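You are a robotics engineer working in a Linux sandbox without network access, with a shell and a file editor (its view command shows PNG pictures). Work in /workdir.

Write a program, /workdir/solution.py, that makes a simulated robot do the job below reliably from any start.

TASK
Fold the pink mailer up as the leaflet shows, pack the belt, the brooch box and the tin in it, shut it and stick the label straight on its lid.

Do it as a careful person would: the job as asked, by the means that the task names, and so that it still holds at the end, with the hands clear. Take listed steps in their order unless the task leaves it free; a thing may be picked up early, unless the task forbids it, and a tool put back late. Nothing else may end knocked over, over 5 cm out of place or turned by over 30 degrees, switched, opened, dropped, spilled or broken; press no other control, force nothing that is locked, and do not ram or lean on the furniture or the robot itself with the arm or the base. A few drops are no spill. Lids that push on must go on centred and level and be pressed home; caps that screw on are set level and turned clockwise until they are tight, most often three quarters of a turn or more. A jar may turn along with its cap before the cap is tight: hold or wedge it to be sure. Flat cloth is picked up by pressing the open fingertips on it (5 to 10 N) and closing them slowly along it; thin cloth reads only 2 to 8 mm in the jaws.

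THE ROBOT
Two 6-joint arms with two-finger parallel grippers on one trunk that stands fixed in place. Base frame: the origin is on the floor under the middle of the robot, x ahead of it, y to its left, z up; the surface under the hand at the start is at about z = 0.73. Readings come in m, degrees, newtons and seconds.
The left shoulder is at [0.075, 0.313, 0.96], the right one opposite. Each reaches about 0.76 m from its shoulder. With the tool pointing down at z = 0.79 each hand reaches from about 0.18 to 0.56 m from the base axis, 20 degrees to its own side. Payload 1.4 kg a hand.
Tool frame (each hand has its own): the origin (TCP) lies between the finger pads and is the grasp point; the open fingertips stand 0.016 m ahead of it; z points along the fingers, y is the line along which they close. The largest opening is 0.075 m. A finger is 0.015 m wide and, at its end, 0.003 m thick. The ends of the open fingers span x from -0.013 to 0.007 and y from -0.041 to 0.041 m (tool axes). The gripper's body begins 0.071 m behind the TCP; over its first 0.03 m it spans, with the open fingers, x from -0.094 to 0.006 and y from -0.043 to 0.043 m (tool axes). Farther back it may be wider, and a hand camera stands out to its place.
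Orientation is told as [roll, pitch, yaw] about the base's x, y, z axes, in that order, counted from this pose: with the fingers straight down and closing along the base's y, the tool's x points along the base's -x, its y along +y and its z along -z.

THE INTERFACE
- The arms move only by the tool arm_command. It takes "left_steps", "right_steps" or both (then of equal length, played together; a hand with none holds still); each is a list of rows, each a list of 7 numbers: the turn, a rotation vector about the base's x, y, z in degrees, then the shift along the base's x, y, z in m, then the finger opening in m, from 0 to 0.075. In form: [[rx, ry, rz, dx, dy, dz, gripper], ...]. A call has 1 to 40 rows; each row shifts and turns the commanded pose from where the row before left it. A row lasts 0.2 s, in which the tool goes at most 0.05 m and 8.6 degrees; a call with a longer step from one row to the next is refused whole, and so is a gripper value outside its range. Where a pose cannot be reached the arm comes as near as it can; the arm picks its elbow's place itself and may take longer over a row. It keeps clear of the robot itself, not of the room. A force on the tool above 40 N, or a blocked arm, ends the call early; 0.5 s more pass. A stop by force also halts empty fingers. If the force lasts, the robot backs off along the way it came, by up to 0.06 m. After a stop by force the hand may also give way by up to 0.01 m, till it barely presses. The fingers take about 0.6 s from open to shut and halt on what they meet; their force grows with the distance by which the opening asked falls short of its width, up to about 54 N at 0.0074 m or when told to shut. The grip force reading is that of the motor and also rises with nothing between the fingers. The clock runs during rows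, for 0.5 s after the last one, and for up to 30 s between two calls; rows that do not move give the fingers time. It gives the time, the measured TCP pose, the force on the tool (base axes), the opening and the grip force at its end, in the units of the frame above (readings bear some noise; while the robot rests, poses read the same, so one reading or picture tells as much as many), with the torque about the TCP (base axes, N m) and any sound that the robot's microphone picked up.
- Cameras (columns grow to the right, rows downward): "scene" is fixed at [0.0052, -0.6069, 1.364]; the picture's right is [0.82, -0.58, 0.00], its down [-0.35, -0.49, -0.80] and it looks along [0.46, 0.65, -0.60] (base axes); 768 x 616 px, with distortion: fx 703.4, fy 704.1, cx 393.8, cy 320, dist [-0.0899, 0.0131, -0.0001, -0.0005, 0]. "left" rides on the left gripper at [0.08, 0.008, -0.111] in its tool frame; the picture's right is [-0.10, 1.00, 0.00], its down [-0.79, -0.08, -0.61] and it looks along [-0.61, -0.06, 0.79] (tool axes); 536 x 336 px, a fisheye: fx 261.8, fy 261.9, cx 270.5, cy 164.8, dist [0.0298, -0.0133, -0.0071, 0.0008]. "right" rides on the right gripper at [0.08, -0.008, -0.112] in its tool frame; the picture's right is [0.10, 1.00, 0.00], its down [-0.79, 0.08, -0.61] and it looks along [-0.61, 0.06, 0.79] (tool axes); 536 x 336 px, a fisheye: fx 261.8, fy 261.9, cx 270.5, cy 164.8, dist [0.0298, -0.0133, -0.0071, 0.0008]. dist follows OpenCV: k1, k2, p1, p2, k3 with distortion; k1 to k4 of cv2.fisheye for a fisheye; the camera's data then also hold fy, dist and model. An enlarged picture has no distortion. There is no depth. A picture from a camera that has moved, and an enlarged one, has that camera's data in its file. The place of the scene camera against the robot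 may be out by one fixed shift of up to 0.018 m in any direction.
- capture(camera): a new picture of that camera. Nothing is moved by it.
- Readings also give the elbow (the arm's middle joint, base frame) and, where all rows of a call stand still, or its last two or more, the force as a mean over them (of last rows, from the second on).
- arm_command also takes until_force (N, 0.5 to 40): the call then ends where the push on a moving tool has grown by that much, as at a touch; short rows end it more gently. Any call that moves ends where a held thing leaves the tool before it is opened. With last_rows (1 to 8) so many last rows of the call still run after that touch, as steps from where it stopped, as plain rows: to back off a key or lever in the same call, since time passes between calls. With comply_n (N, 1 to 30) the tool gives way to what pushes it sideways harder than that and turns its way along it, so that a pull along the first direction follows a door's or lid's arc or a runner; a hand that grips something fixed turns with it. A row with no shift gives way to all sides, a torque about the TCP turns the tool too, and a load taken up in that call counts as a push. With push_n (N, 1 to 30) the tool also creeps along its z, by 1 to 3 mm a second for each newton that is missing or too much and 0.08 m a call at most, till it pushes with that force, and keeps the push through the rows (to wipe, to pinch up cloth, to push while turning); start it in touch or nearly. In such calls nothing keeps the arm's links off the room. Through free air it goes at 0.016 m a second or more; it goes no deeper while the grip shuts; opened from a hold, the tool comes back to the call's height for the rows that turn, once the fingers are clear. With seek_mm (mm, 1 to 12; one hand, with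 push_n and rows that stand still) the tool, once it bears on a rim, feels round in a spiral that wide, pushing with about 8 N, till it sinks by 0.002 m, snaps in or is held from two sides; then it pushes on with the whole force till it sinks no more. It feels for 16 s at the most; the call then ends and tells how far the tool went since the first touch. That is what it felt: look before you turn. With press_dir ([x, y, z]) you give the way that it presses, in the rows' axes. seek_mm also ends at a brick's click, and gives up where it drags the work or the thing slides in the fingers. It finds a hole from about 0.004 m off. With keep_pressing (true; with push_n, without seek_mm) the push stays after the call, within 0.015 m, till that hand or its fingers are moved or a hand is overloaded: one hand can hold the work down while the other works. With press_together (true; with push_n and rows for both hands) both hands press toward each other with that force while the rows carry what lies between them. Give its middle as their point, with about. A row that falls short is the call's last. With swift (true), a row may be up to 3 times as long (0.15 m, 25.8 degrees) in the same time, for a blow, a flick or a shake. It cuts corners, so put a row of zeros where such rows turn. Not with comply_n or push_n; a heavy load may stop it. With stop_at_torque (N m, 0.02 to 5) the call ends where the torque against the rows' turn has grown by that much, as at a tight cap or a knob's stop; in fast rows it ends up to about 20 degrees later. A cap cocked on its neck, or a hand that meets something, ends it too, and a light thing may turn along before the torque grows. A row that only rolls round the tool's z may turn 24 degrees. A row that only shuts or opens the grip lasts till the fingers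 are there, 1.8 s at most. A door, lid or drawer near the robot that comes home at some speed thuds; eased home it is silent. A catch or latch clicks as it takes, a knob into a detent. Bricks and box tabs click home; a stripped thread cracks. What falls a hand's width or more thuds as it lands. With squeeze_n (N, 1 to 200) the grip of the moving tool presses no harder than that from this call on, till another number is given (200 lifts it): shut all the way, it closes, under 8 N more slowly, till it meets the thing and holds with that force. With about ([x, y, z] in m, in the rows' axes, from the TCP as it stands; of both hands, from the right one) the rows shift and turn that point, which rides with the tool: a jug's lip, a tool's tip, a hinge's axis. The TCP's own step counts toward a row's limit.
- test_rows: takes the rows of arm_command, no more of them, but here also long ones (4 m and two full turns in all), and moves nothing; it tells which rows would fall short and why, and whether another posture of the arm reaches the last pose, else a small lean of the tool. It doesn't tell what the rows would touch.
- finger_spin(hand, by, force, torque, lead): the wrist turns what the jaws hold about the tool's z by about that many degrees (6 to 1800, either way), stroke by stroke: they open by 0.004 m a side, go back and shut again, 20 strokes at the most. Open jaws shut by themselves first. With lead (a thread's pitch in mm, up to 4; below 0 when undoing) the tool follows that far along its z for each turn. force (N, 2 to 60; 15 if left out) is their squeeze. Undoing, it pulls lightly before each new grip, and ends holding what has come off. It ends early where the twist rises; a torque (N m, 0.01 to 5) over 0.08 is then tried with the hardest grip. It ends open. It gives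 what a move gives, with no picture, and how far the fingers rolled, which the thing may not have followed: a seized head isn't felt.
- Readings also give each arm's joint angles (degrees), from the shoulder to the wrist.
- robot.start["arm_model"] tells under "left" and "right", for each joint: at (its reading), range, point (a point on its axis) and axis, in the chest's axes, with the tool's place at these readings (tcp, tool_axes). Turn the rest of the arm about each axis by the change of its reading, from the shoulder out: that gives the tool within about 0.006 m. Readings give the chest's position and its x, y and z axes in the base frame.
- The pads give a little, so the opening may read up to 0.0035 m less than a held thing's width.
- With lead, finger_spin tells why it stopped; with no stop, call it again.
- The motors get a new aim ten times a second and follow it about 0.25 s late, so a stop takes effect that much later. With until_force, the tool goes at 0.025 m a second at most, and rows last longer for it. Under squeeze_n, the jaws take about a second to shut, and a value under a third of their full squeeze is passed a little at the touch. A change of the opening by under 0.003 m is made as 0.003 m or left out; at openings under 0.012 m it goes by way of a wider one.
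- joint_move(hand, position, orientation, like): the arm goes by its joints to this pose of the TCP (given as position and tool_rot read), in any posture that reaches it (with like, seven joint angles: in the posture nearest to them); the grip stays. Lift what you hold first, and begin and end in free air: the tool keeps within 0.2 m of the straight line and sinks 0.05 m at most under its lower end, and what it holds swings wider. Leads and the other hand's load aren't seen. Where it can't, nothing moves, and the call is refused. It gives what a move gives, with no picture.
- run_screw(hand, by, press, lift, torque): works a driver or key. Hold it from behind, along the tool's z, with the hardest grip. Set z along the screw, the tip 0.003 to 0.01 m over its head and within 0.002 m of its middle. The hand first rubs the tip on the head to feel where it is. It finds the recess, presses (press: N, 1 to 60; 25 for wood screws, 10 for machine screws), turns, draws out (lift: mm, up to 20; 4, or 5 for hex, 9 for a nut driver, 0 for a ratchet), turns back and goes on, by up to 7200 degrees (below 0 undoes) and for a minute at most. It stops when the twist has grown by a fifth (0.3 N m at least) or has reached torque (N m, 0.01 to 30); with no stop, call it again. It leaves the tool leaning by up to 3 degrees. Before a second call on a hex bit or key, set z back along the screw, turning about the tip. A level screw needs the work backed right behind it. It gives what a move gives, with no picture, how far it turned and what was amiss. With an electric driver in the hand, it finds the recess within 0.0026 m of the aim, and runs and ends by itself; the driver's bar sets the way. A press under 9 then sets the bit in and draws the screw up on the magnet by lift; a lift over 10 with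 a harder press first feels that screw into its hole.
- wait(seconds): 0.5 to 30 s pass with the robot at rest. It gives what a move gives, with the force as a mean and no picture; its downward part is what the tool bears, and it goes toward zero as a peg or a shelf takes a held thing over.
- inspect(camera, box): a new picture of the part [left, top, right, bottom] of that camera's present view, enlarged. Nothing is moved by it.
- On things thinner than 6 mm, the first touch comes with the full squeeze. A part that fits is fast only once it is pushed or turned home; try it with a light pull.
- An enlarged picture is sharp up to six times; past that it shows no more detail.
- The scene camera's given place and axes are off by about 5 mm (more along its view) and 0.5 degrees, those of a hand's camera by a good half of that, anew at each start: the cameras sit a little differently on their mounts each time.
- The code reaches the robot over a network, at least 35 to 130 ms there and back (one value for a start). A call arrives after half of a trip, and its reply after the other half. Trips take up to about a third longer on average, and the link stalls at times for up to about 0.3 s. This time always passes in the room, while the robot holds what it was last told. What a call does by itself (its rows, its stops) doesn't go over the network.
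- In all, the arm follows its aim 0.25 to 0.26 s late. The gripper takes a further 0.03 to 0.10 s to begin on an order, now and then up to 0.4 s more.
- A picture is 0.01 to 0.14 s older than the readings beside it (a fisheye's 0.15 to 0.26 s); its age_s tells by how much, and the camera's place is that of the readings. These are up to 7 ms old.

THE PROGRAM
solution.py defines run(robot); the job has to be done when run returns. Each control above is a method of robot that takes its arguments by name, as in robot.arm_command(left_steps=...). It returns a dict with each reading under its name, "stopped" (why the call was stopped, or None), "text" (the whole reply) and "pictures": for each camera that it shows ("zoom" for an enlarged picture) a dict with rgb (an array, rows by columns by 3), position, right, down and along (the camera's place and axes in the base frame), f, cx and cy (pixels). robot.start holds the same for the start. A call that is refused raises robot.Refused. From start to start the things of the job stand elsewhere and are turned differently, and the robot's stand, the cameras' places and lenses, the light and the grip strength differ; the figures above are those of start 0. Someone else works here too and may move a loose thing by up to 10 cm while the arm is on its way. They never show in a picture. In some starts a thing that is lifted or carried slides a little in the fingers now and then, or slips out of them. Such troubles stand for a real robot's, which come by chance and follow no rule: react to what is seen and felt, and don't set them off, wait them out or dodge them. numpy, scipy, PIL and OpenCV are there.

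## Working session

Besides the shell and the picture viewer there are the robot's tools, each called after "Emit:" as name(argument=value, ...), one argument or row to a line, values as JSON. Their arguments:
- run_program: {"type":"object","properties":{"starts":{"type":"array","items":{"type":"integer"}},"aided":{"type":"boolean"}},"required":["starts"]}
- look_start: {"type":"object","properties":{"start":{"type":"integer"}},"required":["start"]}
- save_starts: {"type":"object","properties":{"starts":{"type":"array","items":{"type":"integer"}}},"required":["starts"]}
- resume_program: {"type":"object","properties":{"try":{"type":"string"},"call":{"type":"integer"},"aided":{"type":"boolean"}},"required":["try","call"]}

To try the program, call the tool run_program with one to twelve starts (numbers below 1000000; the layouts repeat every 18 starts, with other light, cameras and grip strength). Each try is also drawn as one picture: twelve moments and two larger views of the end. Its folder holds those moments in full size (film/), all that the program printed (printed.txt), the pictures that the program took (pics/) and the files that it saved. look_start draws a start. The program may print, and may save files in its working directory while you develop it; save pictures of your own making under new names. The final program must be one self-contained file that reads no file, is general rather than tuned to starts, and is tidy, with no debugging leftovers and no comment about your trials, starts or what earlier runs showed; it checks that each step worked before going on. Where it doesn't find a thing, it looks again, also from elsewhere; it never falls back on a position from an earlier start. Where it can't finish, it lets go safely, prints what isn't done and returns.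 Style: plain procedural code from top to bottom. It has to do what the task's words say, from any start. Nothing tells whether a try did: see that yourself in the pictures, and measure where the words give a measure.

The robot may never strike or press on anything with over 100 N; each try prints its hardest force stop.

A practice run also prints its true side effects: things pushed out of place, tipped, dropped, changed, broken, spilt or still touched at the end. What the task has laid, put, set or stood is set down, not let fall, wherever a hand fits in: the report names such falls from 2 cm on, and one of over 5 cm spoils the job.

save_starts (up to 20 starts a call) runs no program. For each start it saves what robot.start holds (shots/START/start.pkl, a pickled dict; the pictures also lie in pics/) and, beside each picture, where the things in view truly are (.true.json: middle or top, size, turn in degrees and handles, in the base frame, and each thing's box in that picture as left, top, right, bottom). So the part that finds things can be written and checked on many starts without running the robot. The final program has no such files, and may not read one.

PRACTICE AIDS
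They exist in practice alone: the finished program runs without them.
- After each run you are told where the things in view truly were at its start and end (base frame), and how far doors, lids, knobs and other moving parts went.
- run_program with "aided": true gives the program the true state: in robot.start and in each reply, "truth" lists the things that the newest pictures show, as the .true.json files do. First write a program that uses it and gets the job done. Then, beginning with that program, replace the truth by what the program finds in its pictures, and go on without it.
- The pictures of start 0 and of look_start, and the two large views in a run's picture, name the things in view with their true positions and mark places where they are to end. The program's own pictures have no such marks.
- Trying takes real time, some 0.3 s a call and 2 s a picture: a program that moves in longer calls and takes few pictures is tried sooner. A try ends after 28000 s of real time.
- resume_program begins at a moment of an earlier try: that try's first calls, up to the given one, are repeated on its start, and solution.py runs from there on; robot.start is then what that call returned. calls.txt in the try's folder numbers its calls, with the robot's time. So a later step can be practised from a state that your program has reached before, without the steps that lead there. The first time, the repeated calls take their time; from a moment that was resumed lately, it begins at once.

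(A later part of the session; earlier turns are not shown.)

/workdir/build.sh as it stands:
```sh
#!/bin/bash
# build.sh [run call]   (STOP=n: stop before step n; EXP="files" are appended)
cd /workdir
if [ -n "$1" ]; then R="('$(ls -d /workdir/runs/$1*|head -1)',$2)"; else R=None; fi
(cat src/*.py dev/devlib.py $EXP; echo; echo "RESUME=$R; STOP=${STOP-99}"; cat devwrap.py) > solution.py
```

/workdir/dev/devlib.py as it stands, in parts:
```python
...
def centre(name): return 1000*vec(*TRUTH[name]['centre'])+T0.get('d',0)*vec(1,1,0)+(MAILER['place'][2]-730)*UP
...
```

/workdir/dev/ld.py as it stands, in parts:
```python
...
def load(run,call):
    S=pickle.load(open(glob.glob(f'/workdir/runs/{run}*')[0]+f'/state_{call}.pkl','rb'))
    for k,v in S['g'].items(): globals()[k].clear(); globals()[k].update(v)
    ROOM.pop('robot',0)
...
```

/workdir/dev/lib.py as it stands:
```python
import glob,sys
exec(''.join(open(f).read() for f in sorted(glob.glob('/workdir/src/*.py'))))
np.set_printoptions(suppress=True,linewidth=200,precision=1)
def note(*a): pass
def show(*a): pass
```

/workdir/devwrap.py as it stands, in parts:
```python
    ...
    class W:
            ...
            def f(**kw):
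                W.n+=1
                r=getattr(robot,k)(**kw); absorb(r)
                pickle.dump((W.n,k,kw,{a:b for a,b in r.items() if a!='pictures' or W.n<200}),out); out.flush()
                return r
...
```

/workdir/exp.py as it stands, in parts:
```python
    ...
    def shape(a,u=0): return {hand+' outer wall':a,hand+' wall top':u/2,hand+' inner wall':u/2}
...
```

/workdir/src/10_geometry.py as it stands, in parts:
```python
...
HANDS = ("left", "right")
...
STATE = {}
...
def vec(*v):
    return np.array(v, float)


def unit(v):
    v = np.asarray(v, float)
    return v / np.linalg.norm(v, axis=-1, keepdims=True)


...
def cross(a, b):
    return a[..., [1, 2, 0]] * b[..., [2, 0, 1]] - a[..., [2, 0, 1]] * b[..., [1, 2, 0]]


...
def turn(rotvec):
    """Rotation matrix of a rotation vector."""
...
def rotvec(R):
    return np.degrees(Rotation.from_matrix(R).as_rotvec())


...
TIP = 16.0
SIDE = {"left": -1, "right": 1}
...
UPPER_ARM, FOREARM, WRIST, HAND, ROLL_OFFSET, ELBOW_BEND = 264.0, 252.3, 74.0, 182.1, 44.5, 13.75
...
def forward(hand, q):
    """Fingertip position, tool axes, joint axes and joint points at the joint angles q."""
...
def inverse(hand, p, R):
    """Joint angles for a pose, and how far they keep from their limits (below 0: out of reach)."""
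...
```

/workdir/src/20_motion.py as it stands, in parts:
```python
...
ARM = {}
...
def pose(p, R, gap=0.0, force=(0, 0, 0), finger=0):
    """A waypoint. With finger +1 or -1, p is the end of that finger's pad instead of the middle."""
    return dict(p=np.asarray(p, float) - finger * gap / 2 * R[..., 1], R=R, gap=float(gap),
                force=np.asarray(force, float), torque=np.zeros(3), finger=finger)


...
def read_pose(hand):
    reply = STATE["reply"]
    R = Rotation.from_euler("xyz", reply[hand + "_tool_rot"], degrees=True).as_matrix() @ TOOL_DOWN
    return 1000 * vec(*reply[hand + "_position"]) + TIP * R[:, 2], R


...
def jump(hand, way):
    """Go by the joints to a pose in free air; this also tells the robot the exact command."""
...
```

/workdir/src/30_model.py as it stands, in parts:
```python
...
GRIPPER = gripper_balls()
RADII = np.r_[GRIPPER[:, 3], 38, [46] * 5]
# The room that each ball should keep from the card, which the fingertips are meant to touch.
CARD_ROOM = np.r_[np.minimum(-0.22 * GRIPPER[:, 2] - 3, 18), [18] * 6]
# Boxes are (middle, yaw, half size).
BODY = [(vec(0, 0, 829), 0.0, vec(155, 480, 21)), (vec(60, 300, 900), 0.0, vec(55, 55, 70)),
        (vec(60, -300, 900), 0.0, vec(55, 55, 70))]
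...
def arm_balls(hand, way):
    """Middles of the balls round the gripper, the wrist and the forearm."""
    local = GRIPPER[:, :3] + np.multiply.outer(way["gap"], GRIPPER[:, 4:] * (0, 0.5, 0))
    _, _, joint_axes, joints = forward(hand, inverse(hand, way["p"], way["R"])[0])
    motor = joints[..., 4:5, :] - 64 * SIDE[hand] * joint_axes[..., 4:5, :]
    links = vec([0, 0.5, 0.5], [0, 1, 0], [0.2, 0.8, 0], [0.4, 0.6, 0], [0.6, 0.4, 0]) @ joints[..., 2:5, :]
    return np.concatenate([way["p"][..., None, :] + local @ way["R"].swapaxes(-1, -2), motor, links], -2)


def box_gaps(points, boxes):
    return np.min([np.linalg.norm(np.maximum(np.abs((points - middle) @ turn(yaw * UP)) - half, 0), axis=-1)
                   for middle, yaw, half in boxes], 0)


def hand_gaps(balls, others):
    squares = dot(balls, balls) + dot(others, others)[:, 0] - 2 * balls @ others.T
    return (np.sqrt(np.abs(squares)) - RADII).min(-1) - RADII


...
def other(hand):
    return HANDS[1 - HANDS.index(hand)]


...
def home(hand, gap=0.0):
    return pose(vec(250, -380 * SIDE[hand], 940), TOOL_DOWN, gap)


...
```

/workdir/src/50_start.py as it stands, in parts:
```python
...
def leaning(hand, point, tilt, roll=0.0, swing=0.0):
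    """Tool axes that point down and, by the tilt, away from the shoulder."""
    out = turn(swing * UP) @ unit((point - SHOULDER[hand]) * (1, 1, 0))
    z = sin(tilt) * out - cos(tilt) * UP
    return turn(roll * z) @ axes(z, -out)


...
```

```bash
cd /workdir; ls -d runs/* | tail -4; for r in $(ls -d runs/* | tail -3); do echo $r; ls -la --time-style=full-iso $r | awk '{print $7,$9}' | grep -E 'log.txt|state_0|replies'; cut -c1-250 $r/log.txt; done
```

```text
runs/067_start13
runs/068_start1
runs/068_start16
runs/068_start9
runs/068_start1
18:17:08.661575610 log.txt
18:17:08.651044274 replies.pkl
18:13:13.683487540 state_0.pkl
0 ===== 0 get_ready t=0 real=0
41 calibration views right 10
73 calibration views left 10
82 press l aim [-110.    0.    3.] is [-110.9   -1.7    1.7] M[470 -51 731] -54 t0 
92 press l aim [-20.  120.    4.6] is [-20.8 120.9   3.7] M[470 -51 732] -54 t0 
102 press l aim [-20.  -85.    3.6] is [-20.6 -87.6   3.2] M[470 -51 732] -54 t0 
115 press r aim [110.   -0.    3.6] is [107.5   0.5   3.2] M[470 -51 731] -54 t0 
125 press r aim [ 20.  120.    5.1] is [ 18.  120.7   6.4] M[471 -50 732] -54 t0 
135 press r aim [ 20. -85.   3.] is [ 19.7 -84.7   3. ] M[470 -51 732] -54 t0 
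139 calibrated [465.9 -42.2 729.9] -53.0 [(array([ 0.4, -0.8,  0.5,  0.8,  4.2,  1.1]), array([ 0.1, -0.4,  3.6,  0.2, -0.2, -0.1])), (array([ 1.2, -0.9,  0.2, -0.4,  1. ,  1.5]), array([-1.8,  0.2,  3.2, -0.1, -0.1, -0.1]))]
139 touch misses [np.float64(-1.0), np.float64(-0.6), np.float64(-0.0), np.float64(-0.8), np.float64(0.6), np.float64(-0.2)]
161 frame {'d': array([-4.1,  8.8, -2.1]), 'y': np.float64(0.9871500132263478)}
163 {'mailer leaflet': None, 'order tray': {'name': 'order tray', 'centre': [0.492, 0.32, 0.736], 'size': [0.11, 0.26, 0.012], 'yaw': 66.0, 'tilt': 0, 'foot_top_z': [0.73, 0.742], 'n': 163}}
163 ===== 1 do_front_wall t=164 real=101
163 room right 29.9
173 settle right 3 [0.7 0.4 0.5]
184 pried 66.4 r aim [ 35.  -75.8  15.8] is [ 34.  -77.2  17.6] M[471 -50 731] -54 t0 fw=28 row=1
202 no view right [270.  50. 230.]
208 LOOK 5 moved [-0.2  1.4] 0.0 M[471 -50 731] -54 t0 fw=8 row=1
208 saved
208 room right 0.0
210 hold left 5.3
218 press l aim [-7.5 30.   5.1] is [-5.  29.   5.2] M[471 -50 731] -54 t0 fw=8 row=1
228 settle right 3 [ 1.1 -0.7 -0.7]
231 touch r aim [  25.  -110.5    0. ] is [  24.8 -111.7    0.3] M[471 -50 731] -54 t0 fw=10 row=1
235 swept r aim [ 25.  -15.2  23.8] is [ 19.7 -54.5   1.9] M[472 -50 731] -54 t0 fw=56 row=1
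257 no view right [270.  50. 230.]
263 LOOK 5 moved [0.6 0.8] 0.0 M[472 -50 732] -54 t0 fw=35
263 saved
263 room right 0.0
265 hold left 5.3
273 press l aim [-7.5 30.   5.1] is [-5.7 29.   4.1] M[472 -50 731] -54 t0 fw=35
279 settle right 2 [-0.8 -0.2 -0.1]
282 touch r aim [ 25.  -98.7  22.1] is [ 24.9 -97.4  21. ] M[472 -50 731] -54 t0 fw=37
286 swept r aim [ 25.  -15.2  23.8] is [ 23.8 -25.   25.5] M[472 -49 731] -54 t0 fw=141 lfe=-14 rfe=-14
308 no view right [270.  50. 230.]
314 LOOK 5 moved [-0.8  0.6] 0.0 M[472 -49 732] -54 t0 fw=82 lfe=-1 rfe=-1
314 saved
314 ===== 2 do_back_wall t=369 real=235
runs/068_start16
18:16:23.006346444 log.txt
18:16:23.000292310 replies.pkl
18:13:12.963307555 state_0.pkl
0 ===== 0 get_ready t=0 real=0
41 calibration views right 10
73 calibration views left 10
82 press l aim [-110.   -0.    3.] is [-109.9   -2.5    0.8] M[414 -95 731] -99 t0 
92 press l aim [-20.  120.    5.1] is [-18.1 119.1   4.6] M[414 -95 732] -99 t0 
102 press l aim [-20. -85.   3.] is [-19.4 -88.9   3.5] M[414 -96 732] -99 t0 
115 press r aim [110.   0.   3.] is [109.7  -2.7   2.1] M[414 -95 731] -99 t0 
125 press r aim [ 20.  120.    3.6] is [ 20.2 117.7   2.3] M[414 -95 732] -99 t0 
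135 press r aim [ 20. -85.   3.] is [ 20.1 -85.9   2.8] M[414 -95 731] -99 t0 
139 calibrated [408.9 -87.5 730.6] -97.8 [(array([-2.3, -0.2,  1.5,  2. , -2.1,  0.7]), array([-0.6,  1.5,  1.7, -0.1, -0.4,  0.2])), (array([ 1.7, -0.9,  0.5, -0.8,  1.3,  1.4]), array([-3.7,  2.4,  2.7, -0. , -0.2, -0.1]))]
139 touch misses [np.float64(-1.8), np.float64(0.2), np.float64(0.9), np.float64(0.1), np.float64(0.3), np.float64(0.8)]
161 frame {'d': array([-5.1,  7.5, -1.4]), 'y': np.float64(1.204810004175144)}
163 {'mailer leaflet': None, 'order tray': {'name': 'order tray', 'centre': [0.44, 0.311, 0.736], 'size': [0.11, 0.26, 0.012], 'yaw': -96.0, 'tilt': 0, 'foot_top_z': [0.73, 0.742], 'n': 163}}
163 ===== 1 do_front_wall t=172 real=108
163 room right 0.0
175 settle right 3 [-0.7 -0.2 -0.2]
186 pried 69.3 r aim [ 35.  -75.8  15.8] is [ 35.2 -76.5  17.6] M[413 -95 731] -99 t0 fw=28
213 LOOK 6 moved [ 0.1 -1. ] 0.0 M[413 -95 732] -99 t0 fw=8
213 saved
213 room right 0.0
215 hold left 186.1
223 press l aim [-7.5 30.   7.4] is [-6.9 28.4  4.9] M[413 -95 731] -99 t0 fw=8
233 settle right 3 [ 0.4  1.  -1.9]
236 touch r aim [  25.  -110.3    0.1] is [  23.8 -105.3    1.8] M[417 -96 731] -99 t0 fw=11
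240 swept r aim [ 25.  -15.2  23.8] is [ 26.2 -21.6  26.9] M[419 -96 731] -98 t0 fw=138 lfe=-6 rfe=-6
271 LOOK 6 moved [0.2 6.1] 1.0 M[419 -96 731] -98 t0 fw=80 lfe=-1 rfe=-1
271 saved
271 ===== 2 do_back_wall t=305 real=190
runs/068_start9
18:18:41.753776784 log.txt
18:18:41.747048200 replies.pkl
18:13:13.707034364 state_0.pkl
0 ===== 0 get_ready t=0 real=0
41 calibration views right 10
73 calibration views left 10
82 press l aim [-110.   -0.    3.] is [-110.2   -3.    -0.1] M[297 -24 731] -96 t0 
92 press l aim [-20. 120.   3.] is [-19.8 118.2  -0.7] M[297 -24 732] -96 t0 
105 press r aim [110.   0.   3.] is [111.5  -2.3   2.7] M[297 -24 731] -96 t0 
115 press r aim [ 20. 120.   3.] is [ 21.2 119.4   1.5] M[297 -24 732] -96 t0 
119 calibrated [292.3 -21.5 730.7] -96.1 [(array([-0.3, -0.2,  0.4,  0.4, -0.1, -2.9]), array([ 1.1,  1.2,  2.4, -0.2, -0.1, -0. ])), (array([ 0.3, -0.3,  0.2,  0.7,  0. ,  1.4]), array([-2.2,  2.8,  4.2, -0. ,  0.2, -0. ]))]
119 touch misses [np.float64(-0.4), np.float64(-0.0), np.float64(0.8), np.float64(0.1)]
141 frame {'d': array([-4.7,  2.5, -1.3]), 'y': np.float64(-0.10299350796337592)}
143 {'mailer leaflet': None, 'order tray': {'name': 'order tray', 'centre': [0.396, 0.373, 0.736], 'size': [0.11, 0.26, 0.012], 'yaw': 131.0, 'tilt': 0, 'foot_top_z': [0.73, 0.742], 'n': 143}}
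143 ===== 1 do_front_wall t=161 real=102
143 drag to [328.3   8.5 730.7] -106.1
143 room left 4.0
151 press l aim [-0. 10.  3.] is [0.2 7.  3.4] M[297 -24 731] -96 t0 
154 dragged l aim [-31.9  42.5   3. ] is [-40.1  49.7   4.4] M[330   8 731] -99 t0 
183 LOOK 6 moved [-1.1 -3.4] 7.0 M[330   8 731] -99 t0 
183 saved
183 drag to [337.3  10.5 730.7] -99.1
183 room left 4.0
191 press l aim [ 0. 10.  3.] is [-1.7  6.9  3.3] M[330   8 731] -99 t0 
194 dragged l aim [-1.9 21.8  3. ] is [-5.8 29.3  2.9] M[339   8 731] -99 t0 
223 LOOK 6 moved [ 0.5 -3. ] 0.0 M[339   8 732] -99 t0 
223 saved
223 room right 0.0
233 settle right 3 [-0.4  0.7  0.4]
244 pried 70.8 r aim [ 35.  -75.8  15.8] is [ 37.3 -77.1  19.1] M[339   8 731] -99 t0 fw=29
271 LOOK 6 moved [0. 0.] 0.0 M[339   8 732] -99 t0 
271 saved
271 room right 8.3
273 hold left 5.4
274 TROUBLE the arms cannot make a move: left hand would fall short: row 18, 19 (row 18: the arm would meet the other arm; short by 0.026 m and 1.0 degrees; no clear posture reaches the last pose from here; it does with the tool turned by [-14.0, -2.
301 LOOK 6 moved [0. 0.] 0.0 M[339   8 732] -99 t0 
301 saved
301 room right 8.3
303 hold left 5.4
304 TROUBLE the arms cannot make a move: left hand would fall short: row 18, 19 (row 18: the arm would meet the other arm; short by 0.025 m and 1.0 degrees; no clear posture reaches the last pose from here; it does with the tool turned by [-14.0, -2.
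331 LOOK 6 moved [0. 0.] 0.0 M[339   8 732] -99 t0 
331 saved
331 room right 8.3
333 hold left 5.4
334 TROUBLE the arms cannot make a move: left hand would fall short: row 18, 19 (row 18: the arm would meet the other arm; short by 0.029 m and 2.0 degrees; no clear posture reaches the last pose from here; it does with the tool turned by [-8.0, -12.
361 LOOK 6 moved [0. 0.] 0.0 M[339   8 732] -99 t0 
361 saved
361 room right 8.3
363 hold left 5.4
364 TROUBLE the arms cannot make a move: left hand would fall short: row 18, 19 (row 18: the arm would meet the other arm; short by 0.027 m and 1.0 degrees; no clear posture reaches the last pose from here; it does with the tool turned by [-14.0, -2.
391 LOOK 6 moved [0. 0.] 0.0 M[339   8 732] -99 t0 
391 saved
391 EXC     try: step()
         ~~~~^^
  File "solution.py", line 1946, in do_front_wall
    repeat(raise_front_wall, lambda: fold("front wall") > 72, ["front wall"], 7)
    ~~~~~~^^^^^^^^^^^^^^^^^^^^^^^^^^^^^^^^^^^^^^^^^^^^^^^^^^^^^^^^^^^^^^^^^^^^^^
  File "solution.py", line 1937, in repeat
    raise Failed("it did not work in several tries")
<run_path>.Failed: it did not work in several tries
```

```bash
cd /workdir
cat > tmp/guard.py <<'E'
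def guard():
    robot=STATE['robot']; rng=np.random.default_rng(int(robot.start['left_position'][0]*1e4)); out=[]
    for h in HANDS: jump(h,home(h))
    def rand(h,P):
        while 1:
            R=leaning(h,P,rng.uniform(0,65),rng.uniform(-110,110),rng.uniform(-110,110))
            if inverse(h,P,R)[1]>8 and (box_gaps(arm_balls(h,pose(P,R)),BODY)-RADII).min()>25: return R
            P=P+rng.normal(0,1,3)
            if rng.random()<0.01: return None
    def rows(h,ways,g):
        p0,R0=ARM[h]['command']; o=[]
        for p,R in ways:
            o.append([*map(float,rotvec(R@R0.T)),*map(float,((p-TIP*R[:,2])-(p0-TIP*R0[:,2]))/1000),g/1000]); p0,R0=p,R
        return o
    while len(out)<330:
        C=vec(rng.uniform(290,430),rng.uniform(-100,100),rng.uniform(740,850))
        a=HANDS[rng.integers(2)]; b=other(a)
        Pa=C; Ra=rand(a,Pa); Pb=C+rng.normal(0,45,3); Rb=rand(b,Pb)
        if Ra is None or Rb is None: continue
        ga,gb=rng.choice([0,75],2); d=unit(vec(rng.normal(0,.4),-SIDE[b],rng.normal(0,.3)))
        ts=np.arange(260,-60,-1.0); P=Pb+ts[:,None]*d; W=dict(pose(P,np.broadcast_to(Rb,(len(P),3,3))),gap=np.full(len(P),float(gb)))
        G=hand_gaps(arm_balls(b,W),arm_balls(a,pose(Pa,Ra,ga))).min(-1)
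        if G[0]<60 or G.min()>0: continue
        i=np.argmax(G<58); P=P[i::3][:34]
        if inverse(b,P,np.broadcast_to(Rb,(len(P),3,3)))[1].min()<4: continue
        def via(h,p,R):
            q0=inverse(h,*ARM[h]['command'])[0]; q1=inverse(h,p,R)[0]
            return [forward(h,q0+t*(q1-q0))[:2] for t in(1/3,2/3,1)]
        wa=via(a,Pa,Ra); wb=[ARM[b]['command']]*3+via(b,P[0],Rb)+[(p,Rb) for p in P]; wa+=[wa[-1]]*(len(wb)-3)
        try: t=robot.test_rows(**{a+'_steps':rows(a,wa,ga),b+'_steps':rows(b,wb,gb)})['text']
        except Exception as e: t='EXC'+str(e)
        out.append(dict(a=a,Pa=Pa,Ra=Ra,ga=ga,P=P,Rb=Rb,gb=gb,t=t))
    pickle.dump(out,open('guard.pkl','wb'))
STEPS=[guard]
E
EXP=tmp/guard.py ./build.sh
```

```text
(no output)
```

Emit:
run_program(
  starts=[13],
)

```text
start 13: the program ran to its end; ended at 68 s after 332 calls; force stops 0; side effects: none; picture: runs/069_start13/film.png
truly, at the start (base frame, m): pink mailer middle [0.347, -0.066, 0.731], turned -88.0 degrees; belt middle [0.309, 0.276, 0.744], turned -87.0 degrees; pink mailer inside top [0.351, -0.066, 0.733], turned -88.0 degrees; brooch box middle [0.389, 0.281, 0.744], turned -83.0 degrees; tin middle [0.469, 0.285, 0.744], turned -87.0 degrees; label middle [0.414, -0.302, 0.805], turned -121.0 degrees; pink mailer front wall middle [0.263, -0.068, 0.731], turned to 0.0 degrees (shut 90.0, open 0.0); pink mailer back wall middle [0.432, -0.064, 0.731], turned to -0.0 degrees (shut 90.0, open 0.0); pink mailer right outer wall middle [0.35, -0.185, 0.731], turned to -0.0 degrees (shut 90.0, open 0.0); pink mailer right front ear middle [0.267, -0.177, 0.731], turned to -0.0 degrees (shut 90.0, open 0.0); pink mailer left outer wall middle [0.344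, 0.053, 0.731], turned to -0.0 degrees (shut 90.0, open 0.0); pink mailer left front ear middle [0.261, 0.041, 0.731], turned to -0.0 degrees (shut 90.0, open 0.0); pink mailer right wall top middle [0.351, -0.219, 0.731], turned to 0.0 degrees (shut 90.0, open 0.0); pink mailer right back ear middle [0.433, -0.172, 0.731], turned to 0.0 degrees (shut 90.0, open 0.0); pink mailer left back ear middle [0.427, 0.045, 0.731], turned to 0.0 degrees (shut 90.0, open 0.0); pink mailer left wall top middle [0.343, 0.087, 0.731], turned to 0.0 degrees (shut 90.0, open 0.0)
truly, at the end (base frame, m): pink mailer middle [0.347, -0.066, 0.731], turned -88.0 degrees; belt middle [0.309, 0.276, 0.744], turned -87.0 degrees; pink mailer inside top [0.351, -0.066, 0.733], turned -88.0 degrees; brooch box middle [0.389, 0.281, 0.744], turned -83.0 degrees; tin middle [0.469, 0.285, 0.744], turned -87.0 degrees; label middle [0.414, -0.302, 0.805], turned -121.0 degrees; pink mailer right inner wall middle [0.352, -0.252, 0.731], turned to 0.0 degrees (shut 90.0, open 0.0); order tray middle [0.389, 0.281, 0.736], turned -87.0 degrees; label feeder middle [0.453, -0.326, 0.767], turned -121.0 degrees; pink mailer right wall top middle [0.351, -0.219, 0.731], turned to 0.0 degrees (shut 90.0, open 0.0); pink mailer right front ear middle [0.267, -0.177, 0.731], turned to -0.0 degrees (shut 90.0, open 0.0); pink mailer right outer wall middle [0.35, -0.185, 0.731], turned to -0.0 degrees (shut 90.0, open 0.0); pink mailer right back ear middle [0.433, -0.172, 0.731], turned to 0.0 degrees (shut 90.0, open 0.0); pink mailer left inner wall middle [0.342, 0.12, 0.731], turned to 0.0 degrees (shut 90.0, open 0.0); pink mailer left wall top middle [0.343, 0.087, 0.731], turned to 0.0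 degrees (shut 90.0, open 0.0); pink mailer front wall middle [0.263, -0.068, 0.731], turned to 0.0 degrees (shut 90.0, open 0.0)
truly, parts that move: pink mailer front wall turns from 90 (shut) to 0 (open) degrees: 0 at the start, 0 to 0 on the way, 0 at the end; pink mailer back wall turns from 90 (shut) to 0 (open) degrees: -0 at the start, -0 to -0 on the way, -0 at the end; pink mailer right outer wall turns from 90 (shut) to 0 (open) degrees: -0 at the start, -0 to -0 on the way, -0 at the end; pink mailer right front ear turns from 90 (shut) to 0 (open) degrees: -0 at the start, -0 to -0 on the way, -0 at the end; pink mailer left outer wall turns from 90 (shut) to 0 (open) degrees: -0 at the start, -0 to -0 on the way, -0 at the end; pink mailer left front ear turns from 90 (shut) to 0 (open) degrees: -0 at the start, -0 to -0 on the way, -0 at the end; pink mailer right wall top turns from 90 (shut) to 0 (open) degrees: 0 at the start, 0 to 0 on the way, 0 at the end; pink mailer right back ear turns from 90 (shut) to 0 (open) degrees: 0 at the start, 0 to 0 on the way, 0 at the end
```

```bash
cd /workdir; cat runs/069*/log.txt; python3 -c "
import pickle,glob
o=pickle.load(open(glob.glob('runs/069*/guard.pkl')[0],'rb'))
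for x in o[:14]: print(x['a'],x['t'][:260])
"
```

```text
0 ===== 0 guard t=0 real=0
332 ===== 1  t=3 real=86
left every row is in reach
left right hand would fall short: row 33, 34, 35, 36, 37, 38, 39, 40 (row 33: the arm would meet the other arm; short by 0.003 m and 0.0 degrees; another posture of the arm reaches the last pose)
left right hand would fall short: row 33, 34, 35, 36, 37, 38, 39, 40 (row 33: the arm would meet the other arm; short by 0.005 m and 0.0 degrees; another posture of the arm reaches the last pose)
left right hand would fall short: row 19, 20, 21, 22, 23, 24, 25, 26, 27, 28, 29, 30, 31, 32, 33, 34, 35, 36, 37, 38, 39, 40 (row 19: the arm would meet the other arm; short by 0.004 m and 0.0 degrees; another posture of the arm reaches the last pose)
right every row is in reach
left right hand would fall short: row 30, 31, 32, 33, 34, 35, 36, 37, 38, 39, 40 (row 30: the arm would meet the other arm; short by 0.006 m and 0.0 degrees; another posture of the arm reaches the last pose)
right every row is in reach
left right hand would fall short: row 35, 36, 37, 38, 39, 40 (row 35: the arm would meet the other arm; short by 0.004 m and 0.0 degrees; another posture of the arm reaches the last pose)
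left right hand would fall short: row 39, 40 (row 39: the arm would meet the other arm; short by 0.004 m and 0.0 degrees; another posture of the arm reaches the last pose)
left right hand would fall short: row 38, 39, 40 (row 38: the arm would meet the other arm; short by 0.004 m and 0.0 degrees; another posture of the arm reaches the last pose)
right left hand would fall short: row 28, 29, 30, 31, 32, 33, 34, 35, 36, 37, 38, 39, 40 (row 28: the arm would meet the other arm; short by 0.005 m and 0.0 degrees; another posture of the arm reaches the last pose)
right left hand would fall short: row 32, 33, 34, 35, 36, 37, 38, 39, 40 (row 32: the arm would meet the other arm; short by 0.005 m and 0.0 degrees; another posture of the arm reaches the last pose)
right every row is in reach
right every row is in reach
```

```bash
cd /workdir; cat > dev/guardfit.py <<'E'
exec(open('/workdir/dev/lib.py').read()); import pickle
o=pickle.load(open(glob.glob('/workdir/runs/069*/guard.pkl')[0],'rb'))
D=[]
for x in o:
    a=x['a']; b=other(a); m=re.search(r'row (\d+): the arm would meet the other arm; short by ([\d.]+)',x['t'])
    A=pose(x['Pa'],x['Ra'],x['ga'])
    if m and int(m[1])>7:
        i=int(m[1])-7; d=unit(x['P'][0]-x['P'][-1]); P=x['P'][i]+d*1000*float(m[2]); D.append((1,a,A,pose(P,x['Rb'],x['gb'])))
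    elif 'every row' in x['t']: D.append((0,a,A,pose(x['P'][-1],x['Rb'],x['gb'])))
    elif m: D.append((2,a,A,pose(x['P'][0],x['Rb'],x['gb'])))
if __name__=='__main__':
  print(np.bincount([d[0] for d in D]),len(o))
  nm=lambda i:str(GRIPPER[i,:3].round().astype(int).tolist()) if i<len(GRIPPER) else f'L{i-len(GRIPPER)}'
  rows=[]
  for k,a,A,B in D:
    ba,bb=arm_balls(a,A),arm_balls(other(a),B); G=np.linalg.norm(ba[:,None]-bb,axis=-1)-RADII[:,None]-RADII
    i,j=np.unravel_index(G.argmin(),G.shape); rows.append((k,round(G.min()),nm(i),nm(j)))
  for k in(1,0,2): print(k,np.percentile([r[1] for r in rows if r[0]==k] or [0],[0,5,25,50,75,95,100]))
  for r in sorted(r for r in rows if r[0]==1)[-25:]: print(r)
E
python3 dev/guardfit.py
```

```text
[161 145   3] 330
1 [-25.  -20.   -9.   -3.    3.   13.8  41. ]
0 [-30. -24. -17. -13.  -6.   4.  32.]
2 [58. 58. 58. 58. 58. 58. 58.]
(1, 6, 'L2', 'L0')
(1, 6, '[-79, 14, -70]', 'L0')
(1, 7, 'L0', 'L2')
(1, 7, 'L4', 'L0')
(1, 7, '[-79, -14, -70]', 'L0')
(1, 8, 'L0', '[-79, 27, -102]')
(1, 8, 'L2', 'L0')
(1, 9, 'L0', '[-43, 14, -70]')
(1, 9, 'L2', 'L0')
(1, 10, 'L0', 'L2')
(1, 10, 'L0', '[-79, 14, -70]')
(1, 10, '[-44, 0, -182]', '[-79, 14, -70]')
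(1, 10, '[-79, 27, -102]', 'L0')
(1, 11, '[-8, -14, -70]', 'L0')
(1, 12, 'L0', '[-30, 5, -30]')
(1, 12, '[-79, 27, -102]', 'L2')
(1, 13, '[-79, 27, -102]', '[-44, 0, -182]')
(1, 14, 'L0', '[-52, 10, -55]')
(1, 15, 'L0', '[-79, -27, -102]')
(1, 15, '[-79, -14, -70]', 'L0')
(1, 22, 'L0', '[-79, -27, -102]')
(1, 24, 'L0', '[-79, 14, -70]')
(1, 28, 'L0', '[-79, 14, -70]')
(1, 34, '[-9, -27, -102]', 'L2')
(1, 41, '[-79, -14, -70]', 'L4')
```

```bash
cd /workdir; export OMP_NUM_THREADS=1 OPENBLAS_NUM_THREADS=1; cat > dev/guardfit2.py <<'E'
src=open('/workdir/dev/guardfit.py').read().split("if __name__")[0]; exec(src)
def fr(h,W):
    q=inverse(h,W['p'],W['R'])[0]; p,R,ax,J=forward(h,q); link=unit(J[4]-J[3]); k=-SIDE[h]*ax[4]; fore=unit(J[3]-J[2])
    return [p,J[4],J[3]],[R,np.stack([link,k,cross(link,k)],-1),np.stack([fore,cross(fore,ax[2]),ax[2]],-1)],W['gap']
D=[d for d in D if d[0]<2]; K=np.array([d[0] for d in D])
def pack(F): return np.array([f[0] for f in F]),np.array([f[1] for f in F]),np.array([f[2] for f in F])
A=pack([fr(d[1],d[2]) for d in D]); B=pack([fr(other(d[1]),d[3]) for d in D])
groups=np.r_[[0 if g[4] and g[2]>-60 else 1 if g[4] else 2 if g[2]==-102 else 3 if g[0]==-ROLL_OFFSET else 4 if g[3]==12 else 5 for g in GRIPPER]]
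init=np.array([[0,64,0,38],[0,64,0,30],[-37,0,0,46],[-37,40,0,35],[-74,0,0,46],[-50,0,0,46],[-100,0,0,46],[-150,0,0,46]],float); fid=[1,1,1,1,1,2,2,2]
init[1,:2]=(-25,70)
def gaps(x):
    E=init+x[6:].reshape(-1,4)*(1,1,0,1); r=np.r_[GRIPPER[:,3]+x[:6][groups],E[:,3]]
    def balls(S):
        o,R,g=S; loc=GRIPPER[:,:3]+g[:,None,None]*GRIPPER[:,4:]*(0,.5,0)
        return np.concatenate([o[:,:1]+loc@R[:,0].swapaxes(1,2),o[:,fid]+np.einsum('nkij,kj->nki',R[:,fid],E[:,:3])],1)
    a,b=balls(A),balls(B); G=np.sqrt(np.abs((a*a).sum(-1)[:,:,None]+(b*b).sum(-1)[:,None]-2*a@b.swapaxes(1,2)))-r[:,None]-r
    return G.reshape(len(G),-1).min(1)
def res(x):
    g=gaps(x); return np.r_[np.where(K==1,np.where(g>0,g,g*.6),np.minimum(g,0)*.3)/3,x/15]
s=least_squares(res,np.zeros(6+init.size),loss='soft_l1',max_nfev=40,diff_step=None); g=gaps(s.x)
print(s.x[:6]); print(init+s.x[6:].reshape(-1,4))
for k in(1,0): print(k,np.percentile(g[K==k],[0,5,25,50,75,95,100]))
E
time python3 dev/guardfit2.py
```

```text
[ -5.   -5.4  -8.1  -5.4   2.5 -13.5]
[[  11.3   65.6    0.    35. ]
 [ -26.2   71.2   -0.    28. ]
 [ -51.2    2.9    0.    47.5]
 [ -40.4   40.3    0.    33.2]
 [ -73.4    1.4    0.    51.6]
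 [ -50.     2.5    0.    38. ]
 [-149.8  -25.2   -0.    85.6]
 [-150.     0.     0.    46. ]]
1 [-15.7 -10.2  -3.9  -1.6   2.4  17.8  36. ]
0 [-13.5 -10.5  -5.3  -1.2   4.1  14.2  38.6]
real	0m20.842s
user	0m17.696s
sys	0m3.067s
```

```bash
cd /workdir; export OMP_NUM_THREADS=1 OPENBLAS_NUM_THREADS=1; cat > tmp/g3.py <<'E'
exec(open('/workdir/dev/guardfit2.py').read().split("def res")[0])
for n,(k,a,WA,WB) in enumerate(D):
    if k!=1: continue
    b=other(a); ba,bb=arm_balls(a,WA),arm_balls(b,WB); G=np.linalg.norm(ba[:,None]-bb,axis=-1)-RADII[:,None]-RADII
    if G.min()<9: continue
    i,j=np.unravel_index(G.argmin(),G.shape); fa,fb=fr(a,WA),fr(b,WB)
    if i<len(GRIPPER): i,j,fa,fb,ba,bb,a,b,WA,WB=j,i,fb,fa,bb,ba,b,a,WB,WA
    print(round(G.min()),a,i-len(GRIPPER),'other ball in link4',((bb[j]-fa[0][1])@fa[1][1]).round(),RADII[j],GRIPPER[j,:3].round() if j<len(GRIPPER) else j-len(GRIPPER),'q',inverse(a,WA['p'],WA['R'])[0].round(),inverse(b,WB['p'],WB['R'])[0].round(),'centres',np.linalg.norm(fa[0][1]-fb[0][1]).round())
import pickle
S=pickle.load(open('/workdir/runs/068_start9/state_271.pkl','rb'))
f=open('/workdir/runs/068_start9/replies.pkl','rb')
while 1:
    n,k,kw,r=pickle.load(f)
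    if n==273: print(r['right_joint angles'],r['left_joint angles'],r['right_position'])
    if n==274: print(len(kw['left_steps']),np.sum(kw['left_steps'][:18],0),r['text']); break
E
python3 tmp/g3.py; python3 -c "
import pickle
s=pickle.load(open('shots/13/start.pkl','rb')); print(s['arm_model']['left'])"
```

```text
28 left 0 other ball in link4 [-15. 142.  -2.] 13.5 [-79.  14. -70.] q [46. 45. 79. 32. 97. 11.] [ 19.  29.  63.  71.  94. -62.] centres 227.0
10 left 0 other ball in link4 [ -9. 111.  81.] 46.0 2 q [ 53.  39.  80.  57.  92. -14.] [ 24.  18. 128.  31.  87.  37.] centres 147.0
14 left 0 other ball in link4 [ -3. 113. -39.] 10.5 [-52.  10. -55.] q [ 54.  36. 114.  -2. 137.  65.] [ 27.  23.  87.  64.  63. -90.] centres 235.0
22 right 0 other ball in link4 [  2. 124. -49.] 17.0 [ -79.  -27. -102.] q [ 60.  64.  60.  47. 139.  72.] [  5.  -9. 157.   2.  96.  17.] centres 169.0
10 right 0 other ball in link4 [ 23. 119.  16.] 13.5 [-79.  14. -70.] q [56. 48. 69. 64. 96. 16.] [  4.  18. 109.  68.  41. -96.] centres 211.0
10 right 0 other ball in link4 [  5.  59. -64.] 17.0 [ -79.   27. -102.] q [ 32.  30. 121.  29.  90.  -6.] [  39.   52.   77.   71.   36. -108.] centres 174.0
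34 right 2 other ball in link4 [-82.  41. -88.] 17.0 [  -9.  -27. -102.] q [ 31.  46. 113.   9. 101. -22.] [42. 30. 94. 41. 88. 57.] centres 214.0
24 right 0 other ball in link4 [ 20.  63. -73.] 13.5 [-79.  14. -70.] q [ 37.  21. 107.  48.  97.  38.] [ 31.  15. 115.  19.  38. -75.] centres 211.0
9 left 0 other ball in link4 [33. 99. 38.] 13.5 [-43.  14. -70.] q [31. 38. 91. 49. 91. 46.] [31. 40. 71. 53. 90. 31.] centres 171.0
10 left -21 other ball in link4 [137.  79.  29.] 36.0 [ -44.    0. -182.] q [ 41.   4. 130.  13.  93. -25.] [43. 43. 89. 46. 87.  7.] centres 161.0
11 right 0 other ball in link4 [ 28. 109. -34.] 13.5 [ -8. -14. -70.] q [ 31.  26. 128.  16.  92.  48.] [41. 37. 83. 49. 93. 74.] centres 196.0
12 right 2 other ball in link4 [-96.  13. -71.] 17.0 [ -79.   27. -102.] q [41. 73. 77. 42. 40. -4.] [ 34.  32. 112.  39.  68. -42.] centres 211.0
13 right -5 other ball in link4 [ 28.  11. -59.] 17.0 [ -79.   27. -102.] q [ 41.  32. 109.  21. 117.  44.] [ 49.  17. 139. -26. 106. -61.] centres 148.0
12 right 0 other ball in link4 [ -8.  73. -53.] 5.0 [-30.   5. -30.] q [46. 36. 90. 34. 80. 65.] [ 13.   9. 101.  53.  27. -47.] centres 243.0
15 right 0 other ball in link4 [ 45. 106. -25.] 13.5 [-79. -14. -70.] q [ 44.  24. 134.   8. 126.  80.] [ 50.  13. 133.  -2. 122.   3.] centres 173.0
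15 left 0 other ball in link4 [12. 88. 65.] 17.0 [ -79.  -27. -102.] q [ 51.  24. 124.  -7.  85.  70.] [ 40.  -1. 120.  53.  91. -88.] centres 193.0
41 right 4 other ball in link4 [ -47. -123.  -95.] 13.5 [-79. -14. -70.] q [  7.  82.  71.  77.  54. -78.] [52. 51. 71. 40. 98. 11.] centres 289.0
[71.7, 49.7, 0.0, 80.8, 44.8, 109.8, -10.8] [-18.8, -5.1, 0.0, 113.9, 70.3, 90.0, -16.4] [0.2537, 0.0804, 0.7868]
19 [-8.5 21.   3.6  0.1 -0.4 -0.2  0. ] left hand would fall short: row 18, 19 (row 18: the arm would meet the other arm; short by 0.026 m and 1.0 degrees; no clear posture reaches the last pose from here; it does with the tool turned by [-14.0, -2.0, 6.0] degrees about the base axes)
{'at': [-39.63, 3.92, 0.0, 94.4, 81.01, 90.74, -39.47], 'range': [[-148.0, 173.0], [-88.0, 118.0], [0.0, 0.0], [2.0, 175.0], [-88.0, 88.0], [2.0, 178.0], [-118.0, 118.0]], 'point': [[0.06, 0.3, -0.0409], [0.0754, 0.3127, 0.0], [0.0754, 0.3127, 0.0], [0.0893, 0.3242, 0.2634], [0.2827, 0.4844, 0.2873], [0.3138, 0.5101, 0.2138], [0.2834, 0.4856, 0.178]], 'axis': [[0.0, 0.0, -1.0], [-0.6378, 0.7702, 0.0], [0.0, 0.0, 0.0], [-0.6378, 0.7702, 0.0], [-0.6378, 0.7702, 0.0], [0.7702, 0.6377, 0.0117], [-0.0008, -0.0174, 0.9998]], 'slides': [False, False, False, False, False, False, False], 'tcp': [0.2395, 0.4877, 0.047], 'tool_axes': [[-1.0, -0.0028, -0.0009], [-0.0028, 0.9998, 0.0174], [0.0008, 0.0174, -0.9998]]}
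```

```bash
cd /workdir; export OMP_NUM_THREADS=1 OPENBLAS_NUM_THREADS=1; cat > tmp/g4.py <<'E'
exec(open('/workdir/dev/guardfit2.py').read().split("def res")[0])
f=open('/workdir/runs/068_start9/replies.pkl','rb')
while 1:
    n,k,kw,r=pickle.load(f)
    if n==273: STATE['reply']=r
    if n==274: break
A=pose(*read_pose('right'),75); p,R=read_pose('left'); p=p-TIP*R[:,2]
for i,row in enumerate(kw['left_steps']):
    R=turn(vec(*row[:3]))@R; p=p+1000*vec(*row[3:6]); W=pose(p+TIP*R[:,2],R,row[6]*1000)
    ba,bb=arm_balls('right',A),arm_balls('left',W); G=np.linalg.norm(ba[:,None]-bb,axis=-1)-RADII[:,None]-RADII
    a,b=np.unravel_index(G.argmin(),G.shape); nm=lambda i:str(GRIPPER[i,:3].round().astype(int).tolist()) if i<len(GRIPPER) else f'L{i-len(GRIPPER)}'
    if i>13: print(i+1,W['p'].round(),round(G.min()),nm(a),nm(b),inverse('left',W['p'],R)[0].round())
print(forward('right',inverse('right',A['p'],A['R'])[0])[3].round()); print(forward('left',inverse('left',W['p'],R)[0])[3].round()); print(A['R'].round(2)*10,R*10)
E
python3 tmp/g4.py
```

```text
15 [403.  77. 825.] 89 L1 [84, 0, -135] [24. 55. 60. 75. 75. 28.]
16 [397.  53. 810.] 88 L2 L5 [26. 59. 56. 75. 74. 31.]
17 [388.  29. 795.] 82 L2 L5 [29. 63. 53. 75. 73. 34.]
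18 [377.   6. 779.] 77 L2 L5 [32. 67. 49. 76. 72. 37.]
19 [364. -16. 762.] 74 L2 L5 [35. 71. 46. 76. 71. 40.]
[[  60. -300.  960.]
 [  66. -281.  960.]
 [ 130.  -90. 1130.]
 [ 201.  124. 1017.]
 [ 203.  130.  943.]
 [ 203.  130.  943.]]
[[  60.  300.  960.]
 [  76.  289.  960.]
 [ 282.  146. 1044.]
 [ 484.    6.  986.]
 [ 470.   15.  914.]
 [ 470.   15.  914.]]
[[-1.4 -9.3  3.5]
 [-9.9  1.4 -0.3]
 [-0.2 -3.5 -9.4]] [[-9.2 -1.5 -3.6]
 [-1.1  9.8 -1.4]
 [ 3.7 -0.9 -9.2]]
```

```bash
cd /workdir; export OMP_NUM_THREADS=1 OPENBLAS_NUM_THREADS=1; python3 - <<'E'
s=open('src/30_model.py').read()
s=s.replace('''    links = vec([0, 0.5, 0.5], [0, 1, 0], [0.2, 0.8, 0], [0.4, 0.6, 0], [0.6, 0.4, 0]) @ joints[..., 2:5, :]
''','''    links = LINK_BALLS @ joints[..., 1:5, :]
''')
s=s.replace('''RADII = np.r_[GRIPPER[:, 3], 38, [46] * 5]''','''# Balls along the arm, as mixtures of the shoulder, the elbow, the wrist and the wrist's centre.
LINK_BALLS = np.array([(0, 0, 0.5, 0.5), *((0, t, 1 - t, 0) for t in np.linspace(0, 1, 6)), (0.2, 0.8, 0, 0), (0.4, 0.6, 0, 0)])
RADII = np.r_[GRIPPER[:, 3], 42, [46] * len(LINK_BALLS)]''')
s=s.replace("[18] * 6]","[18] * (1 + len(LINK_BALLS))]")
s=s.replace('''"""Middles of the balls round the gripper, the wrist and the forearm."""''','''"""Middles of the balls round the gripper, the wrist and the arm."""''')
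open('src/30_model.py','w').write(s)
E
python3 dev/guardfit.py | tail -18; python3 dev/guardfit.py | head -4; python3 tmp/g4.py | head -5
```

```text
(1, 5, 'L0', '[-43, 14, -70]')
(1, 5, 'L2', 'L0')
(1, 5, '[-79, -27, -102]', '[-79, -27, -102]')
(1, 6, 'L0', '[-79, 14, -70]')
(1, 6, '[-79, 27, -102]', 'L0')
(1, 7, '[-8, -14, -70]', 'L0')
(1, 8, 'L0', '[-30, 5, -30]')
(1, 8, 'L0', '[-79, 14, -70]')
(1, 10, 'L0', '[-52, 10, -55]')
(1, 11, 'L0', '[-79, -27, -102]')
(1, 11, '[-79, -14, -70]', 'L0')
(1, 12, '[-79, 27, -102]', 'L2')
(1, 13, '[-79, 27, -102]', '[-44, 0, -182]')
(1, 18, 'L0', '[-79, -27, -102]')
(1, 20, 'L0', '[-79, 14, -70]')
(1, 24, 'L0', '[-79, 14, -70]')
(1, 33, '[-52, -10, -55]', 'L0')
(1, 41, '[-79, -14, -70]', 'L4')
[161 145   3] 330
1 [-25. -20. -13.  -7.   0.  11.  41.]
0 [-30. -24. -17. -13.  -6.   4.  32.]
2 [54.  54.4 56.  58.  58.  58.  58. ]
15 [403.  77. 825.] 27 L0 L9 [24. 55. 60. 75. 75. 28.]
16 [397.  53. 810.] 15 L0 L9 [26. 59. 56. 75. 74. 31.]
17 [388.  29. 795.] 1 L2 L8 [29. 63. 53. 75. 73. 34.]
18 [377.   6. 779.] -14 L2 L8 [32. 67. 49. 76. 72. 37.]
19 [364. -16. 762.] -27 L2 L8 [35. 71. 46. 76. 71. 40.]
```

```bash
cd /workdir; cat mont.py; cat > dev/vw.py <<'E'
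import pickle,glob,sys,cv2,numpy as np
def records(run):
    f=open(glob.glob(f'/workdir/runs/{run}*')[0]+'/views.pkl','rb')
    while 1:
        try: yield pickle.load(f)
        except (EOFError,pickle.UnpicklingError): return
def sheet(ims,cols,w,out='/workdir/tmp/a.png'):
    ims=[cv2.resize(i,(w,int(w*i.shape[0]/i.shape[1])),interpolation=cv2.INTER_AREA if w<i.shape[1] else cv2.INTER_CUBIC) for i in ims]; h=max(i.shape[0] for i in ims)
    S=np.zeros((h*((len(ims)+cols-1)//cols),w*cols,3),np.uint8)
    for k,i in enumerate(ims): S[k//cols*h:k//cols*h+i.shape[0],k%cols*w:k%cols*w+w]=i
    cv2.imwrite(out,S[...,::-1])
if __name__=='__main__':
    ims=[]
    for run in sys.argv[1].split(','):
        R=[r for r in records(run) if r['kind']==sys.argv[2] or str(r['n']) in sys.argv[2].split(',')]
        for r in R: ims+=[v['rgb'] for v in r['views']]
    sheet(ims,int(sys.argv[3]),int(sys.argv[4]))
E
python3 dev/vw.py 068_start9,068_start1 survey 3 450; grep -h -o '"name": "[^"]*"' shots/*/pics/*.true.json | sort | uniq -c | sort -rn | grep -v "pink mailer "; python3 - <<'E'
import json,glob
for i in range(18):
    for f in glob.glob(f'/workdir/shots/{i}/pics/*.true.json'):
        d=json.load(open(f))
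        for t in (d if isinstance(d,list) else d.get('things',d)):
            if 'leaflet' in t['name']: print(i,{k:v for k,v in t.items() if k!='name'})
E
```

```text
import sys,cv2,numpy as np,glob
# usage: mont.py cols width files...
cols=int(sys.argv[1]); W=int(sys.argv[2]); fs=sys.argv[3:]
ims=[cv2.imread(f) for f in fs]
H=max(int(i.shape[0]*W/i.shape[1]) for i in ims)
o=[]
for f,i in zip(fs,ims):
    j=cv2.resize(i,(W,int(i.shape[0]*W/i.shape[1])),interpolation=cv2.INTER_AREA); c=np.zeros((H,W,3),'u1'); c[:j.shape[0]]=j
    cv2.putText(c,f.split('/')[-1][:-4],(4,14),0,0.5,(0,255,255),1); o.append(c)
while len(o)%cols: o.append(o[0]*0)
cv2.imwrite('/workdir/tmp/a.png',np.vstack([np.hstack(o[i:i+cols]) for i in range(0,len(o),cols)]))
     54 "name": "tin"
     54 "name": "pink mailer"
     54 "name": "label"
     54 "name": "brooch box"
     54 "name": "belt"
     24 "name": "order tray"
     21 "name": "label feeder"
      9 "name": "yellow t-shirt"
```

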